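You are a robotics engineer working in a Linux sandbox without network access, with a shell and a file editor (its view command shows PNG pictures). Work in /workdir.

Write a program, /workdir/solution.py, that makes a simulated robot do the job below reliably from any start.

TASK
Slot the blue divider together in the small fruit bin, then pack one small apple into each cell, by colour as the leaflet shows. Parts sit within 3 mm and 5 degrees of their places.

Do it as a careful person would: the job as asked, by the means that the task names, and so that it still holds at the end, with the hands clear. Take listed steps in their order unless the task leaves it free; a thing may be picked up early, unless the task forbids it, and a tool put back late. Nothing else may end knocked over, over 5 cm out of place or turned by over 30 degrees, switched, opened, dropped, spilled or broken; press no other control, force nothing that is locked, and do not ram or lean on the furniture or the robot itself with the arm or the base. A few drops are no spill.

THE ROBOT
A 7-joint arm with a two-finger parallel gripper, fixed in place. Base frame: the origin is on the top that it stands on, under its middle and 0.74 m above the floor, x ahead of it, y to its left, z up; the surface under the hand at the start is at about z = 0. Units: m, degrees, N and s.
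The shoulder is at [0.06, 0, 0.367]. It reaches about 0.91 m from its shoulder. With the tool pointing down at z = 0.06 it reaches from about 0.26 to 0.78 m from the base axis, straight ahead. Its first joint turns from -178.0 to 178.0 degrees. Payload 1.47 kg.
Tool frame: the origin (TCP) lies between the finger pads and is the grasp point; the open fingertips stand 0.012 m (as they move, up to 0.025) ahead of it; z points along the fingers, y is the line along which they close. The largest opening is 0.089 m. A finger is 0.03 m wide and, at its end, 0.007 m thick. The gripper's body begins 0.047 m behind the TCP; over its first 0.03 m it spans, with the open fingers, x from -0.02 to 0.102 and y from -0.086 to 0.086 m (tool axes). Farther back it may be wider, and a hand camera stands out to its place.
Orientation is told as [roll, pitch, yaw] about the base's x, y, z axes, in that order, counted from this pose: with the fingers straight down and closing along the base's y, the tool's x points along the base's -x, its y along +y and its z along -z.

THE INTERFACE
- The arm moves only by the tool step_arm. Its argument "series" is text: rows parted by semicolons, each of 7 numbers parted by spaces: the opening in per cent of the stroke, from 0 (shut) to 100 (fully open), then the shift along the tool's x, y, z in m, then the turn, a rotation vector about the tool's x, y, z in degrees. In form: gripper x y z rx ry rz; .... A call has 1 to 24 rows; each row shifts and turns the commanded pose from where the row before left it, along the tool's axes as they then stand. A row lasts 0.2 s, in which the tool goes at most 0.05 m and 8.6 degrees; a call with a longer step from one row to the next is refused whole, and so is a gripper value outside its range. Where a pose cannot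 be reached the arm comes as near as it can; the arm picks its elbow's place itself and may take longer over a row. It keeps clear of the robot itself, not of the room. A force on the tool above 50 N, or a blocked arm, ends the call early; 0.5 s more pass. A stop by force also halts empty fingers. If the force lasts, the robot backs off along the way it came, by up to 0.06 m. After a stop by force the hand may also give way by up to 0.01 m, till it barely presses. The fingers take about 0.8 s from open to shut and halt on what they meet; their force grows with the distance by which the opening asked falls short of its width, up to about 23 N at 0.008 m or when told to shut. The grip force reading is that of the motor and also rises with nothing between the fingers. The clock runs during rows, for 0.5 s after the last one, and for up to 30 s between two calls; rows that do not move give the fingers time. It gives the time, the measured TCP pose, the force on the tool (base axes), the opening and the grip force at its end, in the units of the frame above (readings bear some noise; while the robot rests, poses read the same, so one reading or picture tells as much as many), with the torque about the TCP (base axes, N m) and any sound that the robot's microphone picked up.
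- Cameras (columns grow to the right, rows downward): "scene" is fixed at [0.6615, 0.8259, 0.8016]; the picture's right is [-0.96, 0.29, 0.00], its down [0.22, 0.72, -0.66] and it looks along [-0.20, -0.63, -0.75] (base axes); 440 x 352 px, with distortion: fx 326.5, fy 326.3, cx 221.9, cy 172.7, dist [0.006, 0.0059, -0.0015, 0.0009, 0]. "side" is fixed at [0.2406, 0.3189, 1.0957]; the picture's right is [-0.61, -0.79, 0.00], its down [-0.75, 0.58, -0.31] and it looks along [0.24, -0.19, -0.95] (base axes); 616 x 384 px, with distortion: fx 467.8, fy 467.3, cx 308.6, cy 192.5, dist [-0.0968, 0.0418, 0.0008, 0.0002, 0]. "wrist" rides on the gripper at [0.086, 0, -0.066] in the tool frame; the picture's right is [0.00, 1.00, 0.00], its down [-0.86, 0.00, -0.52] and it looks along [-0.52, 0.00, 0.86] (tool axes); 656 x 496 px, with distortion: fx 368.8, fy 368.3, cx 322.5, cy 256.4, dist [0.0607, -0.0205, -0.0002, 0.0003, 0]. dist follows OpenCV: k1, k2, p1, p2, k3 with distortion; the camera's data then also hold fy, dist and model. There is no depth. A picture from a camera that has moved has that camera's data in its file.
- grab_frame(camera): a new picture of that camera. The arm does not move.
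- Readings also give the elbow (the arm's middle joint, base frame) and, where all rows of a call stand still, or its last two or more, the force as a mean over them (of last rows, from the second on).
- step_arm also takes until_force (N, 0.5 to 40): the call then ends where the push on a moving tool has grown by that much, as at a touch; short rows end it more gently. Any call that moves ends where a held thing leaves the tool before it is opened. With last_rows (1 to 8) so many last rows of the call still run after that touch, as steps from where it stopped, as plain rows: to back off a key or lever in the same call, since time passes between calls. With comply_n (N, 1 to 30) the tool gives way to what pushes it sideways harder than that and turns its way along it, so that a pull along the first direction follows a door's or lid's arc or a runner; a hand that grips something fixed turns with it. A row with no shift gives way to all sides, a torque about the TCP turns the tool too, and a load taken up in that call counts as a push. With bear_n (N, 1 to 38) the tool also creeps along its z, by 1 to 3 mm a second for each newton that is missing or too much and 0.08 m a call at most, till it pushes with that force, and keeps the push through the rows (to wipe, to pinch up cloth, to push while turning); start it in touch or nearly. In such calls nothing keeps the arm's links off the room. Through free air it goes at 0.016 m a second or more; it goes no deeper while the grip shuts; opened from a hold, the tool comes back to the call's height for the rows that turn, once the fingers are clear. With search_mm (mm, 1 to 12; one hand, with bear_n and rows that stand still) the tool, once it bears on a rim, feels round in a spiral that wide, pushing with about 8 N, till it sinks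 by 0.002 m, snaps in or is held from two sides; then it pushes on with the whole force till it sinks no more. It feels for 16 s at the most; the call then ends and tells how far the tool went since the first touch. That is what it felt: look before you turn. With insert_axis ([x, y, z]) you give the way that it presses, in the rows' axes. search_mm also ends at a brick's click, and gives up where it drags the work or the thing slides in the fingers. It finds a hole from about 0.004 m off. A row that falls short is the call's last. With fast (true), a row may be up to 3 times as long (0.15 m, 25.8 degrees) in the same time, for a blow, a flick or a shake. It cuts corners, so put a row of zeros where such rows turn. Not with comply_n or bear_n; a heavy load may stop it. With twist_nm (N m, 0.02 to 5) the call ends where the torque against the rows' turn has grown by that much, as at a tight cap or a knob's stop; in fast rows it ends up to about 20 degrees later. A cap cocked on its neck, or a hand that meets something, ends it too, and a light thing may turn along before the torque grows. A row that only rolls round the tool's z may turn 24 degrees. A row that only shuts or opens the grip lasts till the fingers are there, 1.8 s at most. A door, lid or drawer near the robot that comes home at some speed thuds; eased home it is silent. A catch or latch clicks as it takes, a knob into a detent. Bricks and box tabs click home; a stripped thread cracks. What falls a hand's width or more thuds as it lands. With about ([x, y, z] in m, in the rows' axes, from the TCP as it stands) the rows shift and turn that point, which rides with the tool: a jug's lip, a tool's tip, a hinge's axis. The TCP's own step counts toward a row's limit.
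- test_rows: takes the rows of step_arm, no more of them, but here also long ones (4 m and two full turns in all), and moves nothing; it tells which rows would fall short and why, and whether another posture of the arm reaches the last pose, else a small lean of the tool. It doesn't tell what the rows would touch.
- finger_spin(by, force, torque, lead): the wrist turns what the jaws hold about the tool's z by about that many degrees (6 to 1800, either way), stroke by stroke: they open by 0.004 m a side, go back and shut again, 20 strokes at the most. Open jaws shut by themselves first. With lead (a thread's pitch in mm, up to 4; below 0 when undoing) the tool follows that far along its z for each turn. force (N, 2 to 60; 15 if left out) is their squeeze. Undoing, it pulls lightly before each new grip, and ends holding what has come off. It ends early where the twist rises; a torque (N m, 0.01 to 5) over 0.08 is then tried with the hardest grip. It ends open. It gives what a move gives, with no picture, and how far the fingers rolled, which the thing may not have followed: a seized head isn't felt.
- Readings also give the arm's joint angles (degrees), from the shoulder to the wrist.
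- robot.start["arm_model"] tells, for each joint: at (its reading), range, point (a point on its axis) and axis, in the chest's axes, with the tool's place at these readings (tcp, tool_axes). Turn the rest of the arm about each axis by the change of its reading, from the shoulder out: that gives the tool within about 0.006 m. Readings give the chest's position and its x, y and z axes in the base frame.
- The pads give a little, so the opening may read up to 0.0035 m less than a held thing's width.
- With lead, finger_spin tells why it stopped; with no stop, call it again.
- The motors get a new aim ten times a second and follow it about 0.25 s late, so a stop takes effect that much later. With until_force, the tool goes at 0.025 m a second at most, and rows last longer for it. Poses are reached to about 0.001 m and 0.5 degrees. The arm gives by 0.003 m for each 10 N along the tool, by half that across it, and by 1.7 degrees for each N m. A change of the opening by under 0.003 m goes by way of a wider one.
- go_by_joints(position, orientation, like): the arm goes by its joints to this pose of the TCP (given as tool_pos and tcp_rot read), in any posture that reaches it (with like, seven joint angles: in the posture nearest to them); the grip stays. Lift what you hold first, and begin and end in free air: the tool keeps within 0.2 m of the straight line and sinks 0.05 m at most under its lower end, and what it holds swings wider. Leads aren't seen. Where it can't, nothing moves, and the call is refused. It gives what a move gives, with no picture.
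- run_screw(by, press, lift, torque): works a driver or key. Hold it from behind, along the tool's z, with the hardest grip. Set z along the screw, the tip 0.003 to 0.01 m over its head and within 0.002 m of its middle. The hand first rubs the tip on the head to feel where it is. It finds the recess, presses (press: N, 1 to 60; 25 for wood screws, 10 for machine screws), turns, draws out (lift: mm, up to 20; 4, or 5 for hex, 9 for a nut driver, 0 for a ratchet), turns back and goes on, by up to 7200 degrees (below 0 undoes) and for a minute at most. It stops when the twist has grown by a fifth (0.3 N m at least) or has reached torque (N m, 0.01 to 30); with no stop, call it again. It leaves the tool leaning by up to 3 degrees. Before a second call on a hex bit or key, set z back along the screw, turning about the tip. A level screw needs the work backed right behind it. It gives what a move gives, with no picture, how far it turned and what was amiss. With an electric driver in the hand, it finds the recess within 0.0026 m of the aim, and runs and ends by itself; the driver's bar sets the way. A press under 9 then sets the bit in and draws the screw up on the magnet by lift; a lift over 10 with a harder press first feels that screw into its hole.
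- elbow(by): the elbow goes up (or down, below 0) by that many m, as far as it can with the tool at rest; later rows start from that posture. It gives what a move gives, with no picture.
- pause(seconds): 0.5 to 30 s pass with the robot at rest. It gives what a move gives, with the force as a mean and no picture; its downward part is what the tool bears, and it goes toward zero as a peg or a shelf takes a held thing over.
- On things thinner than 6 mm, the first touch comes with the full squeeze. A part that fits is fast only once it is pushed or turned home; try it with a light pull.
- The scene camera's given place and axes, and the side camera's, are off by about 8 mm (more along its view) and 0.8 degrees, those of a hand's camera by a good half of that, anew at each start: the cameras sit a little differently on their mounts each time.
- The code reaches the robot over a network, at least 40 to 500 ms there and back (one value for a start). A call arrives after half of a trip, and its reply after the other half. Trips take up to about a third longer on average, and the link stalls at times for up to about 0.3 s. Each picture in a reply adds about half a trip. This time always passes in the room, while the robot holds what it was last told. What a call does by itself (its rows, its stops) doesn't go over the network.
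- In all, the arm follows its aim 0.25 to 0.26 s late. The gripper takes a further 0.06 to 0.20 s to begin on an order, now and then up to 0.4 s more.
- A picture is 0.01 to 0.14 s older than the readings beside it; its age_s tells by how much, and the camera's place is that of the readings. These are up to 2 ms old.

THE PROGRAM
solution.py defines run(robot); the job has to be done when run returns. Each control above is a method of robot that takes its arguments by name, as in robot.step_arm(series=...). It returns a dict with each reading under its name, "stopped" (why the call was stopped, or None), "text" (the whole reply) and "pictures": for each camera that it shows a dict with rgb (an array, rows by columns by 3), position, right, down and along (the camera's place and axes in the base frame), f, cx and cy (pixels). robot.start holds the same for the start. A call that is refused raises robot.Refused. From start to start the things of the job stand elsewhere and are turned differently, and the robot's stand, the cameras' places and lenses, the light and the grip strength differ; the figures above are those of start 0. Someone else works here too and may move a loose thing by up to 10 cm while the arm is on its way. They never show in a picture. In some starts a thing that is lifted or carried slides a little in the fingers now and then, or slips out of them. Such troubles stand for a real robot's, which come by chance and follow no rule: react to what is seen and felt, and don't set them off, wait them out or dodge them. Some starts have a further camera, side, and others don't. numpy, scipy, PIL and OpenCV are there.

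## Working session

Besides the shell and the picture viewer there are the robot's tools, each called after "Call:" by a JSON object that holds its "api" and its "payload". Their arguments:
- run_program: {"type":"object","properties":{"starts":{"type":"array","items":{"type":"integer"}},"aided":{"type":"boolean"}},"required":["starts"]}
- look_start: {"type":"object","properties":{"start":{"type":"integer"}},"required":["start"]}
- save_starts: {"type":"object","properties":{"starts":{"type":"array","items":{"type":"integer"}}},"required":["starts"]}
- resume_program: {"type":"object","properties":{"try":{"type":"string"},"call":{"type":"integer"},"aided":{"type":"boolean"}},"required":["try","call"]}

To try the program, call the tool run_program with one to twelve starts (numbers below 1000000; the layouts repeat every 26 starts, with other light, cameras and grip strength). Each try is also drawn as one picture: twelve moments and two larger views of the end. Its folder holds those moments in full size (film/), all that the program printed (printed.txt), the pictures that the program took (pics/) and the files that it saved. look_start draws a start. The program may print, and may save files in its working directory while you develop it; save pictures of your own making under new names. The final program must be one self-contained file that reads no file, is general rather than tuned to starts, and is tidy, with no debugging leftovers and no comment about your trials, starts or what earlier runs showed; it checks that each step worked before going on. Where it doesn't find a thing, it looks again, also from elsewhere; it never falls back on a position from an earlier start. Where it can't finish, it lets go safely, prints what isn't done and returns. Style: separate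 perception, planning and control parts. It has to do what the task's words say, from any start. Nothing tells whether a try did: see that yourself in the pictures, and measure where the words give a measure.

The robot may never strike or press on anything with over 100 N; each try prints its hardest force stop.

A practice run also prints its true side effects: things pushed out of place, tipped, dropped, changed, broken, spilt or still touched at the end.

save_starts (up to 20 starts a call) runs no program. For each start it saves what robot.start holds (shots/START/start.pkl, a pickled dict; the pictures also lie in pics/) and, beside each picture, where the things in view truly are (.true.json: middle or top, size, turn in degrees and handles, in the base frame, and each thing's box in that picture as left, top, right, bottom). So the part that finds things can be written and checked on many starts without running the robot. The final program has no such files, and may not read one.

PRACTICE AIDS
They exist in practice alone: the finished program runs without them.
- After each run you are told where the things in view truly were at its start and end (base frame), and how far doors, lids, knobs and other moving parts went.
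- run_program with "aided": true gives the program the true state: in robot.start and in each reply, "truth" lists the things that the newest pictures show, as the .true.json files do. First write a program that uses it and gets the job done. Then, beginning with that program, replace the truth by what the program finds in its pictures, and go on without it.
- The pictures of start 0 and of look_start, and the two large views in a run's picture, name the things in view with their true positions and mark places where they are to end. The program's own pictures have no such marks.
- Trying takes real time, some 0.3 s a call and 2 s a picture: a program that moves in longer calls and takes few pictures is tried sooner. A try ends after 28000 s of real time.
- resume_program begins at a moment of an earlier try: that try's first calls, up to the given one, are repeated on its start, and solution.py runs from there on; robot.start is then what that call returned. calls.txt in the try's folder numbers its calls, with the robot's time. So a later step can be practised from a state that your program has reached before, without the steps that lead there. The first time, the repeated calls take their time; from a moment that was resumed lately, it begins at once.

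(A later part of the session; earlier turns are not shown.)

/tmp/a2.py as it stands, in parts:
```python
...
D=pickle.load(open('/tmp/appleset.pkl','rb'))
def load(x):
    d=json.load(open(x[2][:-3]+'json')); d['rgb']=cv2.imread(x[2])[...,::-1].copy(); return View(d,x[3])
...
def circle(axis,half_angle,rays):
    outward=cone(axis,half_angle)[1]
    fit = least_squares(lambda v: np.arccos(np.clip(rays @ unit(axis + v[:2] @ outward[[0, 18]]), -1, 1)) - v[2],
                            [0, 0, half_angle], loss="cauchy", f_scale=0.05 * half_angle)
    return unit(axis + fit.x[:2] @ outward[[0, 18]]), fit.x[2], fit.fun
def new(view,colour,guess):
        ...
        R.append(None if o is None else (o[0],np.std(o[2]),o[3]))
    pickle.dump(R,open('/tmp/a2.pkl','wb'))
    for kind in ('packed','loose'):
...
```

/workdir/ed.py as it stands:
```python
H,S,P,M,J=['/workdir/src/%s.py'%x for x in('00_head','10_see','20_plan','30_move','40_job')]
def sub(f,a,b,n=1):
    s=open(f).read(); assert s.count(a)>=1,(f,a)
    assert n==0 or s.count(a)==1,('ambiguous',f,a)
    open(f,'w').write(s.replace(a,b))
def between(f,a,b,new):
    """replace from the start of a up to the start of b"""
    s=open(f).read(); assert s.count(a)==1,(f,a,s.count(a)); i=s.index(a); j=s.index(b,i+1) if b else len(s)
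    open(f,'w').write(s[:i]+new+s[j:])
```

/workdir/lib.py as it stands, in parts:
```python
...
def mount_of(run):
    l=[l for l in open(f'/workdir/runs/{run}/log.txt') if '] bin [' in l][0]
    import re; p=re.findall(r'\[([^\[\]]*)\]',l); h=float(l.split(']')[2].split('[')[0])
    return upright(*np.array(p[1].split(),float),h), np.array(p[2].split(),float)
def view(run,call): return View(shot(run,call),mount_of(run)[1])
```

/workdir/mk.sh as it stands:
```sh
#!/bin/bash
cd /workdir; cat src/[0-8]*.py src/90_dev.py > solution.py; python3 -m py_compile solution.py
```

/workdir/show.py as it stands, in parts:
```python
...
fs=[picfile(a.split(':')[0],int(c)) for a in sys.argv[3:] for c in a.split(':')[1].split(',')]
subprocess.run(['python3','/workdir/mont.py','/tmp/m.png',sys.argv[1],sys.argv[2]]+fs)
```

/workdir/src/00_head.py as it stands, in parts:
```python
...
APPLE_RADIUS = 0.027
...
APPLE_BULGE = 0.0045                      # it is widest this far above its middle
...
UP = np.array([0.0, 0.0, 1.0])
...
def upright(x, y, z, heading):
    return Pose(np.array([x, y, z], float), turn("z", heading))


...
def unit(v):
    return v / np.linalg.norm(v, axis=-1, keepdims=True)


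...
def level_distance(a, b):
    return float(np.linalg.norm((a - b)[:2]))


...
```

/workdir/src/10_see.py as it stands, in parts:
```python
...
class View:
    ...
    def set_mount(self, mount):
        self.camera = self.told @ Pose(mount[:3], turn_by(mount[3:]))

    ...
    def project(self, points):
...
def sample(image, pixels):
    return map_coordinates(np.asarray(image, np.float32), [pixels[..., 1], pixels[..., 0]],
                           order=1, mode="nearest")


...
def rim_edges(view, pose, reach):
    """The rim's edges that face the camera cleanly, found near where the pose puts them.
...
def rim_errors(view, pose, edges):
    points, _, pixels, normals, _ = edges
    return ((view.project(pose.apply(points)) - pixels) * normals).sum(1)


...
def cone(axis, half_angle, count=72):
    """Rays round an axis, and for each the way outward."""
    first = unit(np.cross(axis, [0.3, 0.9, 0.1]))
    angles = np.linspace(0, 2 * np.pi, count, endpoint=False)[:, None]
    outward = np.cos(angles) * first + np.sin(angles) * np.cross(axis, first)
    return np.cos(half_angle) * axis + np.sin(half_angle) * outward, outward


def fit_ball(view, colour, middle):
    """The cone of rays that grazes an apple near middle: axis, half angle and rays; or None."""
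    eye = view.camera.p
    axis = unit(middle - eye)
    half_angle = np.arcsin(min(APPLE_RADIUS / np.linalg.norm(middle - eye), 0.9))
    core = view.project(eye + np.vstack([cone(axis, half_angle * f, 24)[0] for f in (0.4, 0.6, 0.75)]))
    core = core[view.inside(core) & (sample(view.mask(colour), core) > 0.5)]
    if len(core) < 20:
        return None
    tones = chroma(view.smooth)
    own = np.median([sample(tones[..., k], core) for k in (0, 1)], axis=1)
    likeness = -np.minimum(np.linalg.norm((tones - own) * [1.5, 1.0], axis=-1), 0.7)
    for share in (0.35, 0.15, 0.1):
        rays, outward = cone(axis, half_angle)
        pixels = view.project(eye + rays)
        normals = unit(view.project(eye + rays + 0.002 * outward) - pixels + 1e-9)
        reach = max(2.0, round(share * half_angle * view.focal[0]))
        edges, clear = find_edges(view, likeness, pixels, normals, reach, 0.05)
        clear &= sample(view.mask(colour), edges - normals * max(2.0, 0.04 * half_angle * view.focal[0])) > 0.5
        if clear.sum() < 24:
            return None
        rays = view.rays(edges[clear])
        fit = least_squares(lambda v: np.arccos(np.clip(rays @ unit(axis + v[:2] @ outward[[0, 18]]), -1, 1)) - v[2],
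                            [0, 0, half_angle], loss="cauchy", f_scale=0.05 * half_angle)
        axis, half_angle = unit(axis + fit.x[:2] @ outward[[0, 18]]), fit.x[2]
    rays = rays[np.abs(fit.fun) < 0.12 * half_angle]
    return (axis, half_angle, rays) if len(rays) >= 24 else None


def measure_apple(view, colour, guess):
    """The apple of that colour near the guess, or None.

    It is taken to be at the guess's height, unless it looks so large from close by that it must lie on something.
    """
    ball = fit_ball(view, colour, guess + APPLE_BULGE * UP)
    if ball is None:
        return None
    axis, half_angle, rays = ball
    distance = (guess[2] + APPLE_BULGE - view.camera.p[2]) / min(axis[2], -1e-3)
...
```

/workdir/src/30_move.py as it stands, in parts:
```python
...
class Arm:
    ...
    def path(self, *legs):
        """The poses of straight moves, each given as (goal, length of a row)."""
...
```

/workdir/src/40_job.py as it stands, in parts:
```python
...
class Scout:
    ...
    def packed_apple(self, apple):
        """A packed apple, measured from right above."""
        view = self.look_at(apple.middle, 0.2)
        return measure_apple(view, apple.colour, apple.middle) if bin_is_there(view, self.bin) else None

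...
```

```bash
cd /workdir && cat > /tmp/c1.py <<'EOF'
import sys,re; sys.path.insert(0,'/workdir')
from lib import *
for run in sys.argv[1:]:
    B,m=mount_of(run); calls=[]; apples=False
    L=open(f'/workdir/runs/{run}/log.txt').read().split('\n')
    for l in L:
        g=re.match(r'\[(\d+) \d+s\] (.*)',l)
        if not g: continue
        t=g[2]
        if t.startswith('bin moved'):
            k=re.match(r'bin moved \[(.*)\] (.*)',t); B=B@upright(*np.array(k[1].split(),float)/1000,float(k[2]))
        if t.startswith('packed'): apples=True; calls.append(int(g[1]))
        if t.startswith('close '): calls.append(int(g[1]))
    views=[view(run,c) for c in calls]
    E=[rim_edges(v,B,4) for v in views]
    f0,c0=views[0].focal.copy(),views[0].centre.copy()
    print(run,'mount',m*[1e3,1e3,1e3,1,1,1],len(views))
    for name,sp in (('bin',[1e-6]*9),('mount',[5,5,5,.6,.6,.6,1e-6,1e-6,1e-6]),('all',[5,5,5,.6,.6,.6,2,4,4])):
        sp=np.array(sp)
        def err(v):
            pose=B@upright(v[0]/1000,v[1]/1000,0,v[2]); u=v[3:]*sp; out=[]
            for w,e in zip(views,E):
                w.set_mount(m+u[:6]*[.001,.001,.001,1,1,1]); w.focal=f0*(1+u[6]/100); w.centre=c0+u[7:9]
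                out.append(rim_errors(w,pose,e))
            return np.concatenate(out+[v[3:]])
        r=least_squares(err,np.zeros(12),loss='cauchy',f_scale=0.5)
        print('  ',name,'cost %.0f'%r.cost,'med %.2f'%np.median(np.abs(r.fun)),'bin',r.x[:3].round(2),(r.x[3:]*sp).round(2))
EOF
python3 /tmp/c1.py 036_start88593 036_start90796 035_start80889 036_start90013
```

```text
036_start88593 mount [  3.3     -3.4    -13.2     -0.5716   0.421   -0.0002] 41
   bin cost 400 med 0.23 bin [-0.04  0.37 -0.  ] [-0. -0.  0.  0. -0. -0.  0.  0.  0.]
   mount cost 336 med 0.21 bin [-0.12  0.56 -0.03] [ 0.24 -0.07  0.11  0.03 -0.07  0.02 -0.    0.    0.  ]
   all cost 311 med 0.20 bin [-0.17  0.55 -0.03] [ 0.11 -0.2   0.16  0.08 -0.12  0.01 -0.   -0.54 -0.68]
036_start90796 mount [-1.5     4.1     2.     -0.1909  0.5941 -0.0495] 27
   bin cost 208 med 0.21 bin [-0.2  -0.12  0.04] [ 0. -0. -0. -0.  0. -0.  0.  0.  0.]
   mount cost 149 med 0.17 bin [-0.11 -0.16  0.1 ] [-0.   -0.51 -0.02 -0.1   0.04 -0.07 -0.    0.    0.  ]
   all cost 138 med 0.17 bin [-0.11 -0.16  0.09] [-0.03 -0.6  -0.22 -0.02 -0.01 -0.07  0.12 -0.37 -0.76]
035_start80889 mount [  5.7     -1.     -18.2     -0.2475   0.2593   0.1008] 43
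   bin cost 174 med 0.13 bin [-0.02 -0.09 -0.01] [ 0. -0. -0. -0. -0. -0. -0.  0.  0.]
   mount cost 156 med 0.11 bin [-0.03 -0.07  0.01] [ 0.01 -0.25 -0.09 -0.04  0.   -0.02 -0.    0.    0.  ]
   all cost 145 med 0.11 bin [-0.03 -0.05 -0.  ] [-0.04 -0.35 -0.06  0.   -0.04 -0.01  0.   -0.36 -0.46]
036_start90013 mount [ 3.      0.9     5.7    -0.0396 -0.2119 -0.6308] 27
   bin cost 198 med 0.18 bin [ 0.31 -0.01  0.01] [ 0.  0.  0.  0. -0. -0.  0.  0.  0.]
   mount cost 137 med 0.17 bin [0.26 0.02 0.08] [-0.27 -0.63 -0.01 -0.1   0.05 -0.06  0.    0.    0.  ]
   all cost 134 med 0.16 bin [0.25 0.02 0.08] [-0.32 -0.68 -0.1  -0.05  0.03 -0.06  0.06 -0.25 -0.46]
```

```bash
cd /workdir && cat > /tmp/a4.py <<'EOF'
import sys; sys.path.insert(0,'/tmp')
from a2 import *
R=pickle.load(open('/tmp/a2.pkl','rb'))
I=[i for i in range(len(D)) if R[i] and D[i][1][:3]!='032']
I1=sorted(I,key=lambda i:-level_distance(R[i][0],D[i][5]))[:8]; I2=sorted(I,key=lambda i:-R[i][1])[:4]
tiles=[]
for i in I1+I2:
    x=D[i]; v=load(x); g=x[6].copy(); g[2]=0.0305 if x[0]=='packed' else x[6][2]
    o=new(v,x[4],g); c=v.project(g[None]+APPLE_BULGE*UP)[0]
    x0,y0=int(c[0])-80,int(c[1])-80
    im=cv2.resize(np.clip(v.rgb,0,255).astype(np.uint8)[y0:y0+160,x0:x0+160,::-1],None,fx=2.5,fy=2.5)
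    for p in v.project(v.camera.p+o[1]): cv2.circle(im,(int((p[0]-x0+.5)*2.5),int((p[1]-y0+.5)*2.5)),1,(0,255,0),-1)
    p=v.project(x[5][None]*[1,1,0]+(g[2]+APPLE_BULGE)*UP)[0]; cv2.circle(im,(int((p[0]-x0+.5)*2.5),int((p[1]-y0+.5)*2.5)),3,(255,255,255),-1)
    cv2.putText(im,'%s %.1f'%(x[1],1000*level_distance(o[0],x[5])),(3,14),0,0.5,(255,255,255)); tiles.append(im)
cv2.imwrite('/tmp/m.png',np.vstack([np.hstack(tiles[k:k+4]) for k in (0,4,8)]))
EOF
python3 /tmp/a4.py
```

```text
(no output)
```

View /tmp/m.png

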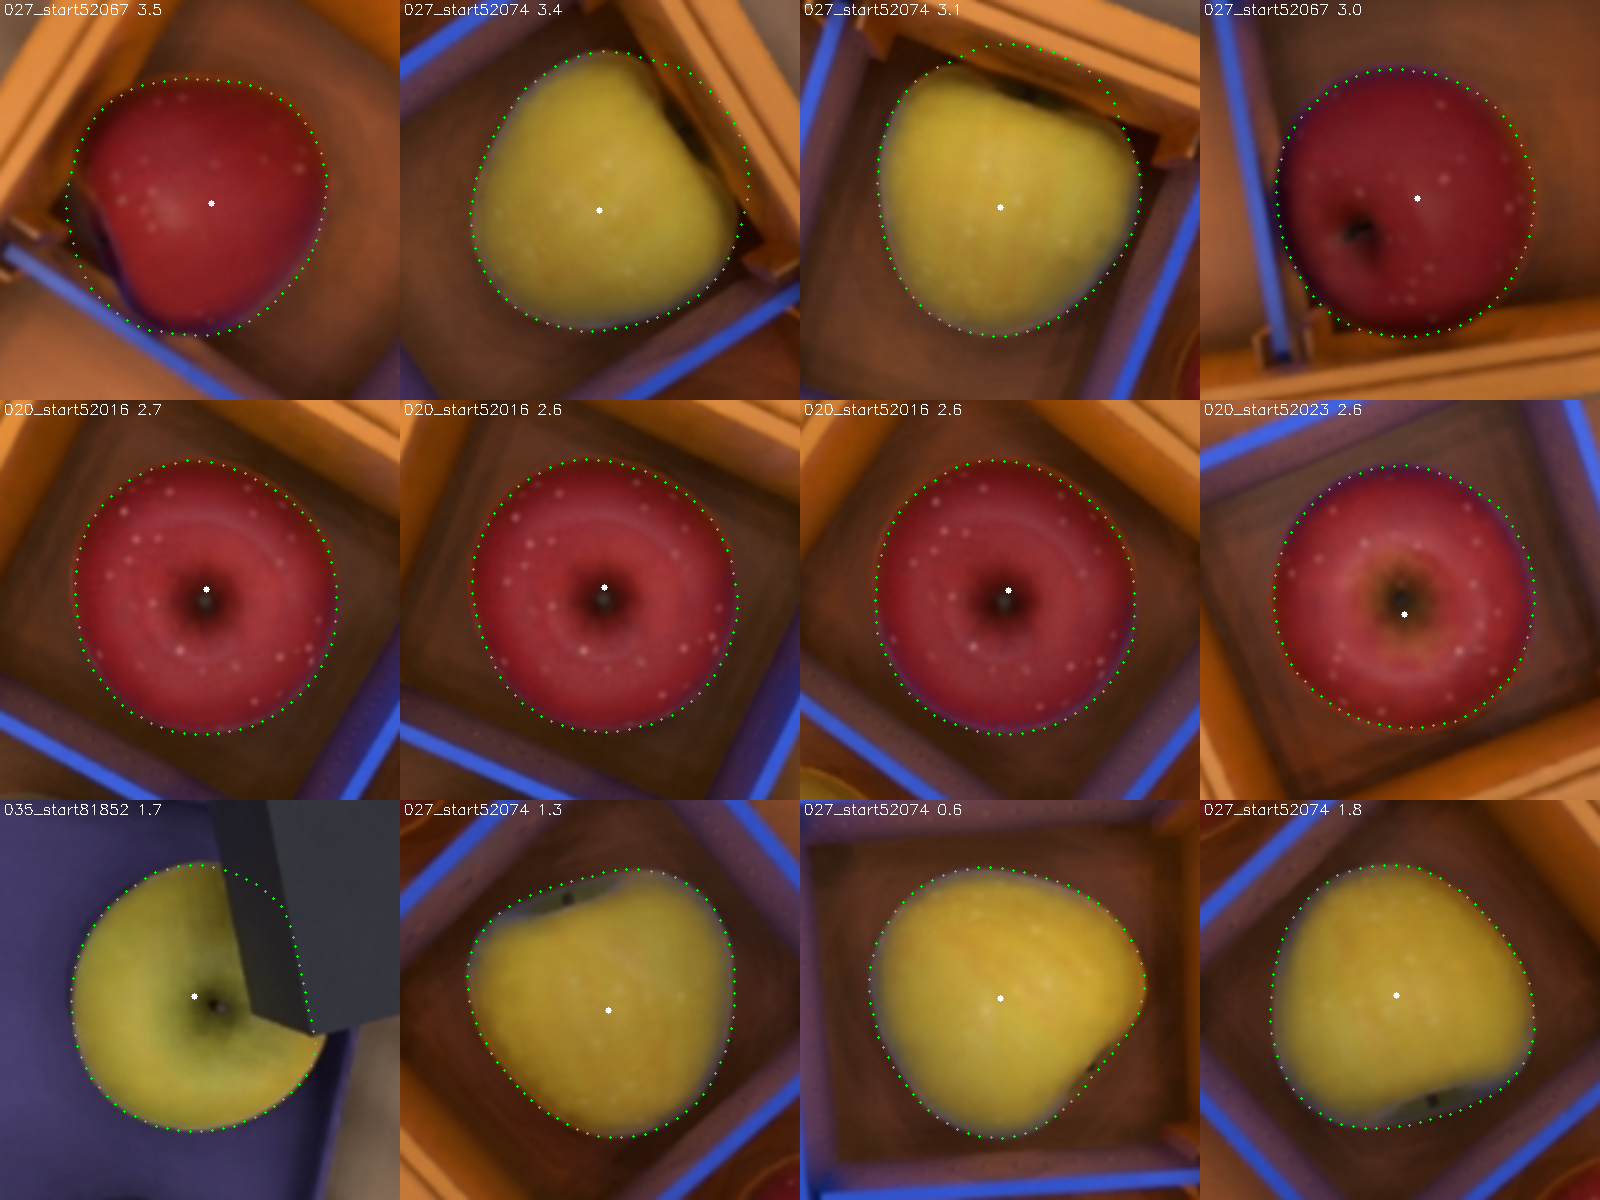

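```bash
cd /workdir && grep -B7 -A12 "SETBACK" runs/036_start86667/log.txt | cut -c1-170; echo; grep -B7 -A8 "SETBACK" runs/036_start87630/log.txt | cut -c1-170; sed -n 452,458p runs/036_start86667/calls.txt | cut -c1-200;  sed -n 233,238p runs/036_start87630/calls.txt | cut -c1-200
```

```text
[441 728s] set down (1, 0) [-0.4201  0.4173  0.     -0.4002  0.0992  0.2238] 0.0544 widest 0.06513105679122383 wrist -4.10260178561839
[444 731s] settled [-0.2447  0.2785 -0.8     0.0998  0.1002  0.2234]
[447 738s]   joints [-0.2887  0.6385  0.8157 -0.615   0.285  -0.0108  0.2848]
[448 738s] bin moved [0.1828 0.0269 0.    ] -0.03
[448 738s] packed y(0, 1)[1.7 2.3] y(-1, 0)[-1.2 -0.2] y(1, 0)[ 3.4 -2.1] y(0, -1)[-0.3 -0.6] r(1, 1)[ 0.6 -0.3] r(-1, 1)[-0.9  0.9] r(-1, -1)[-0.9  0.1] r(1, -1)[ 1.2 -0
[449 740s]   joints [ 28.7104  -1.6804 -29.3104   1.4826  -4.6792  -3.1806   3.3397]
[451 741s] close (1, 0) [ 2.5624 -2.1289 -0.    ] apple-truth [-0.7675 -0.9721 -0.5105]
[457 751s] SETBACK the fingers met something beside the apple
[459 755s]   joints [-2.3077 -0.3384  2.627   0.3786 -0.0767 -0.1987  0.5769]
[460 755s] bin moved [0.0726 0.229  0.    ] -0.01
[460 755s] packed y(0, 1)[1.9 1.6] y(0, -1)[-0.5 -0.6] y(-1, 0)[-2.2 -0.2] y(1, 0)[ 3.3 -2. ] r(-1, -1)[-1.2 -0.1] r(1, -1)[1.1 0. ] r(-1, 1)[-1.  1.] r(1, 1)[ 1.  -0.1]
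[461 757s]   joints [ 2.1666  0.1031 -2.252   0.1396  0.7522 -0.1713 -0.7495]
[462 757s] close (1, 0) [ 2.2208 -2.4383 -0.    ] apple-truth [-0.6402 -0.7139 -0.5105]
[467 769s] SETBACK the fingers met something beside the apple
[469 774s]   joints [-12.5046  -0.9413  12.4065   0.4627   6.9991  -2.0333  -5.4044]
[470 774s] bin moved [-0.3411 -0.0428  0.    ] 0.02
[470 774s] packed y(0, 1)[1.3 2.6] y(-1, 0)[-1.7 -0.3] y(0, -1)[-0.5 -0.7] y(1, 0)[ 3.6 -2.2] r(1, 1)[ 0.9 -0.2] r(-1, -1)[-0.9  0.1] r(1, -1)[ 1.3 -0.1] r(-1, 1)[-0.9  0
[471 776s]   joints [-17.7432  -0.1337  17.7277   0.2013   2.2358  -1.6703  -1.5405]
[472 776s] close (1, 0) [ 2.6623 -2.5236 -0.    ] apple-truth [-0.7834  0.2908 -0.5105]
[478 787s] gripped apple 0.0541 [-2.6146  0.     13.2105] polar [-15.9333   0.3378   0.0435  10.8683   0.       0.    ]
[479 787s]   truth in hand [-0.0027 -0.0007  0.0127] tilt 0
[481 790s]   truth in hand [-0.0023 -0.0004  0.0128] tilt 0
[483 792s]   truth in hand [-0.0018 -0.0011  0.0128] tilt 1
[487 801s] set down (1, 0) [-1.5942 -1.0575  0.1     0.4    -0.3    -0.0005] 0.0541 widest 0.06224143179274331 wrist -4.050254045719271
[488 802s] settled [ 0.3401  0.3772 -0.1    -0.1     0.2    -0.0014]
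[491 808s]   joints [ 7.8141 -0.0169 -8.4871  0.421  -7.5266 -1.8904  5.3883]

[225 477s] set down (-1, -1) [-0.1121  0.0098  0.1102 -0.0018 -0.     -0.0201] 0.0523 widest 0.06356825433739624 wrist 11.58001136029361
[226 478s] settled [-0.7128 -0.1552 -0.038  -0.0018 -0.     -0.0201]
[229 486s]   joints [ 9.9139  0.3743 -9.5682 -0.8507 -5.7867  2.4637  4.8576]
[230 486s] bin moved [-0.1056 -0.0787  0.    ] 0.02
[230 486s] packed r(-1, -1)[-2.8 -0.8]
[231 489s]   joints [-3.1537 -1.0846  3.6672  0.6486  1.7626  0.0174 -1.417 ]
[232 489s] close (-1, -1) [-1.6512  0.0406 -0.    ] apple-truth [-0.0323  1.3389  0.3048]
[237 501s] SETBACK the fingers met something beside the apple
[239 506s]   joints [ 61.0587 -33.0684 -59.3373  -1.788  -65.7204   7.858   52.899 ]
[241 509s] bin moved [-0.1716 -0.1464  0.    ] -0.03
[241 509s] packed r(-1, -1)[-2.6 -0.8]
[242 512s]   joints [  9.1851  -0.5465 -10.7702   0.2167  -5.0969  -0.8805   3.3921]
[243 512s] close (-1, -1) [-1.0232  0.5598 -0.    ] apple-truth [0.5576 1.3064 0.3048]
[244 516s]   joints [ 38.7357   3.1699 -38.5168  -1.3341   8.6041   3.762   -6.5953]
[246 518s] apple red [ 0.2865 -0.2535  0.0293]
[251 527s]   there? [ 0.9762 -0.1942  0.    ]
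452 744.3 s step_arm
453 745.6 s step_arm
454 746.6 s step_arm
455 747.7 s step_arm
456 749.8 s step_arm
457 750.8 s step_arm
458 753.1 s step_arm
233 494.7 s step_arm
234 496.4 s step_arm
235 497.8 s step_arm
236 500.0 s step_arm
237 501.3 s step_arm
238 503.8 s step_arm
```

```bash
cd /workdir && python3 - <<'EOF'
from ed import *
sub(S,'''        rays = view.rays(edges[clear])
        fit = least_squares(lambda v: np.arccos(np.clip(rays @ unit(axis + v[:2] @ outward[[0, 18]]), -1, 1)) - v[2],
                            [0, 0, half_angle], loss="cauchy", f_scale=0.05 * half_angle)
        axis, half_angle = unit(axis + fit.x[:2] @ outward[[0, 18]]), fit.x[2]
    rays = rays[np.abs(fit.fun) < 0.12 * half_angle]
    return (axis, half_angle, rays) if len(rays) >= 24 else None


def measure_apple(view, colour, guess):
    """The apple of that colour near the guess, or None.

    It is taken to be at the guess's height, unless it looks so large from close by that it must lie on something.
    """
    ball = fit_ball(view, colour, guess + APPLE_BULGE * UP)
    if ball is None:
        return None
''','''        axis, half_angle, rays = fit_cone(view.rays(edges[clear]), axis, half_angle)
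    return (axis, half_angle, rays) if len(rays) >= 24 else None


def best_loop(gains, stiffness):
    """A column for each row of the gains, such that the closed line through them is smooth and gains most."""
    columns = np.arange(gains.shape[1])
    bending = stiffness * (columns[:, None] - columns) ** 2
    totals, sources = np.zeros(len(columns)), []
    for row in np.tile(gains, (3, 1)):
        sources.append((totals - bending).argmax(1))
        totals = (totals - bending).max(1) + row
    line = [totals.argmax()]
    for source in sources[:0:-1]:
        line.append(source[line[-1]])
    return line[::-1][len(gains):2 * len(gains)]


def trace_ball(view, axis, half_angle):
    """Like fit_ball, from the sharpest closed line near a cone; reflections in the skin do not mislead it."""
    angles = np.arange(0.7 * half_angle, 1.3 * half_angle, 0.5 / view.focal[0])
    rays = np.stack([cone(axis, angle)[0] for angle in angles], 1)
    pixels = view.project(view.camera.p + rays)
    tones = np.stack([sample(np.log(view.smooth[..., k] + 12), pixels) for k in range(3)], -1)
    steps = np.linalg.norm(tones[:, 4:] - tones[:, :-4], axis=-1)
    line = best_loop(steps / (steps + 0.25), 0.04)
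    return fit_cone(rays[:, 2:-2][np.arange(len(rays)), line], axis, half_angle)


def measure_apple(view, colour, guess, finely=False):
    """The apple of that colour near the guess, or None.

    It is taken to be at the guess's height, unless it looks so large from close by that it must lie on something.
    """
    ball = fit_ball(view, colour, guess + APPLE_BULGE * UP)
    if ball is None:
        return None
    if finely:
        ball = trace_ball(view, ball[0], max(ball[1], APPLE_RADIUS / np.linalg.norm(guess - view.camera.p)))
''')
sub(S,'''def fit_ball(view''','''def fit_cone(rays, axis, half_angle):
    """The cone, near the one given, that fits the rays best: its axis, half angle and the rays that fit it."""
    across = cone(axis, half_angle, 4)[1][:2]
    fit = least_squares(lambda v: np.arccos(np.clip(rays @ unit(axis + v[:2] @ across), -1, 1)) - v[2],
                        [0, 0, half_angle], loss="cauchy", f_scale=0.05 * half_angle)
    return unit(axis + fit.x[:2] @ across), fit.x[2], rays[np.abs(fit.fun) < 0.12 * fit.x[2]]


def fit_ball(view''')
sub(S,'''        rays, outward = cone(axis, half_angle)
        pixels = view.project(eye + rays)''','''        rays, outward = cone(axis, half_angle)
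        pixels = view.project(eye + rays)''')
sub(J,'''measure_apple(view, apple.colour, apple.middle) if bin_is_there''','''measure_apple(view, apple.colour, apple.middle, finely=True) if bin_is_there''')
EOF
cat > /tmp/a5.py <<'EOF'
import sys; sys.path.insert(0,'/tmp')
from a2 import *
E={}
for x in D:
    if x[1][:3]=='032': continue
    v=load(x); g=x[6].copy(); g[2]=0.0305 if x[0]=='packed' else x[6][2]
    a=measure_apple(v,x[4],g,x[0]=='packed')
    E.setdefault((x[0],x[4]),[]).append(9e-2 if a is None else level_distance(a.middle,x[5]))
    if a is not None and abs(a.middle[2]-g[2])>0.001: print('high',x[1],a.middle)
for k in sorted(E): print(k,len(E[k]),1000*np.percentile(E[k],[50,90,97,99,100]))
EOF
python3 /tmp/a5.py
```

```text
('loose', 'green') 34 [0.7048 1.283  1.5496 1.6445 1.692 ]
('loose', 'red') 151 [1.1731 1.8136 2.0539 2.1823 2.3037]
('loose', 'yellow') 142 [0.887  1.4149 1.7312 1.8649 1.8978]
('packed', 'green') 46 [0.7177 1.1611 1.2107 1.3222 1.4052]
('packed', 'red') 262 [1.217  1.9831 2.5231 2.6816 3.5486]
('packed', 'yellow') 211 [ 0.7574  1.313   1.8029  3.1834 90.    ]
```

```bash
cd /workdir && ./mk.sh && python3 -c "print([104000+26*37*i+l for i,l in enumerate([12,13,14,17,18,19,20,21,22,23,24,25])])"
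```

```text
[104012, 104975, 105938, 106903, 107866, 108829, 109792, 110755, 111718, 112681, 113644, 114607]
```

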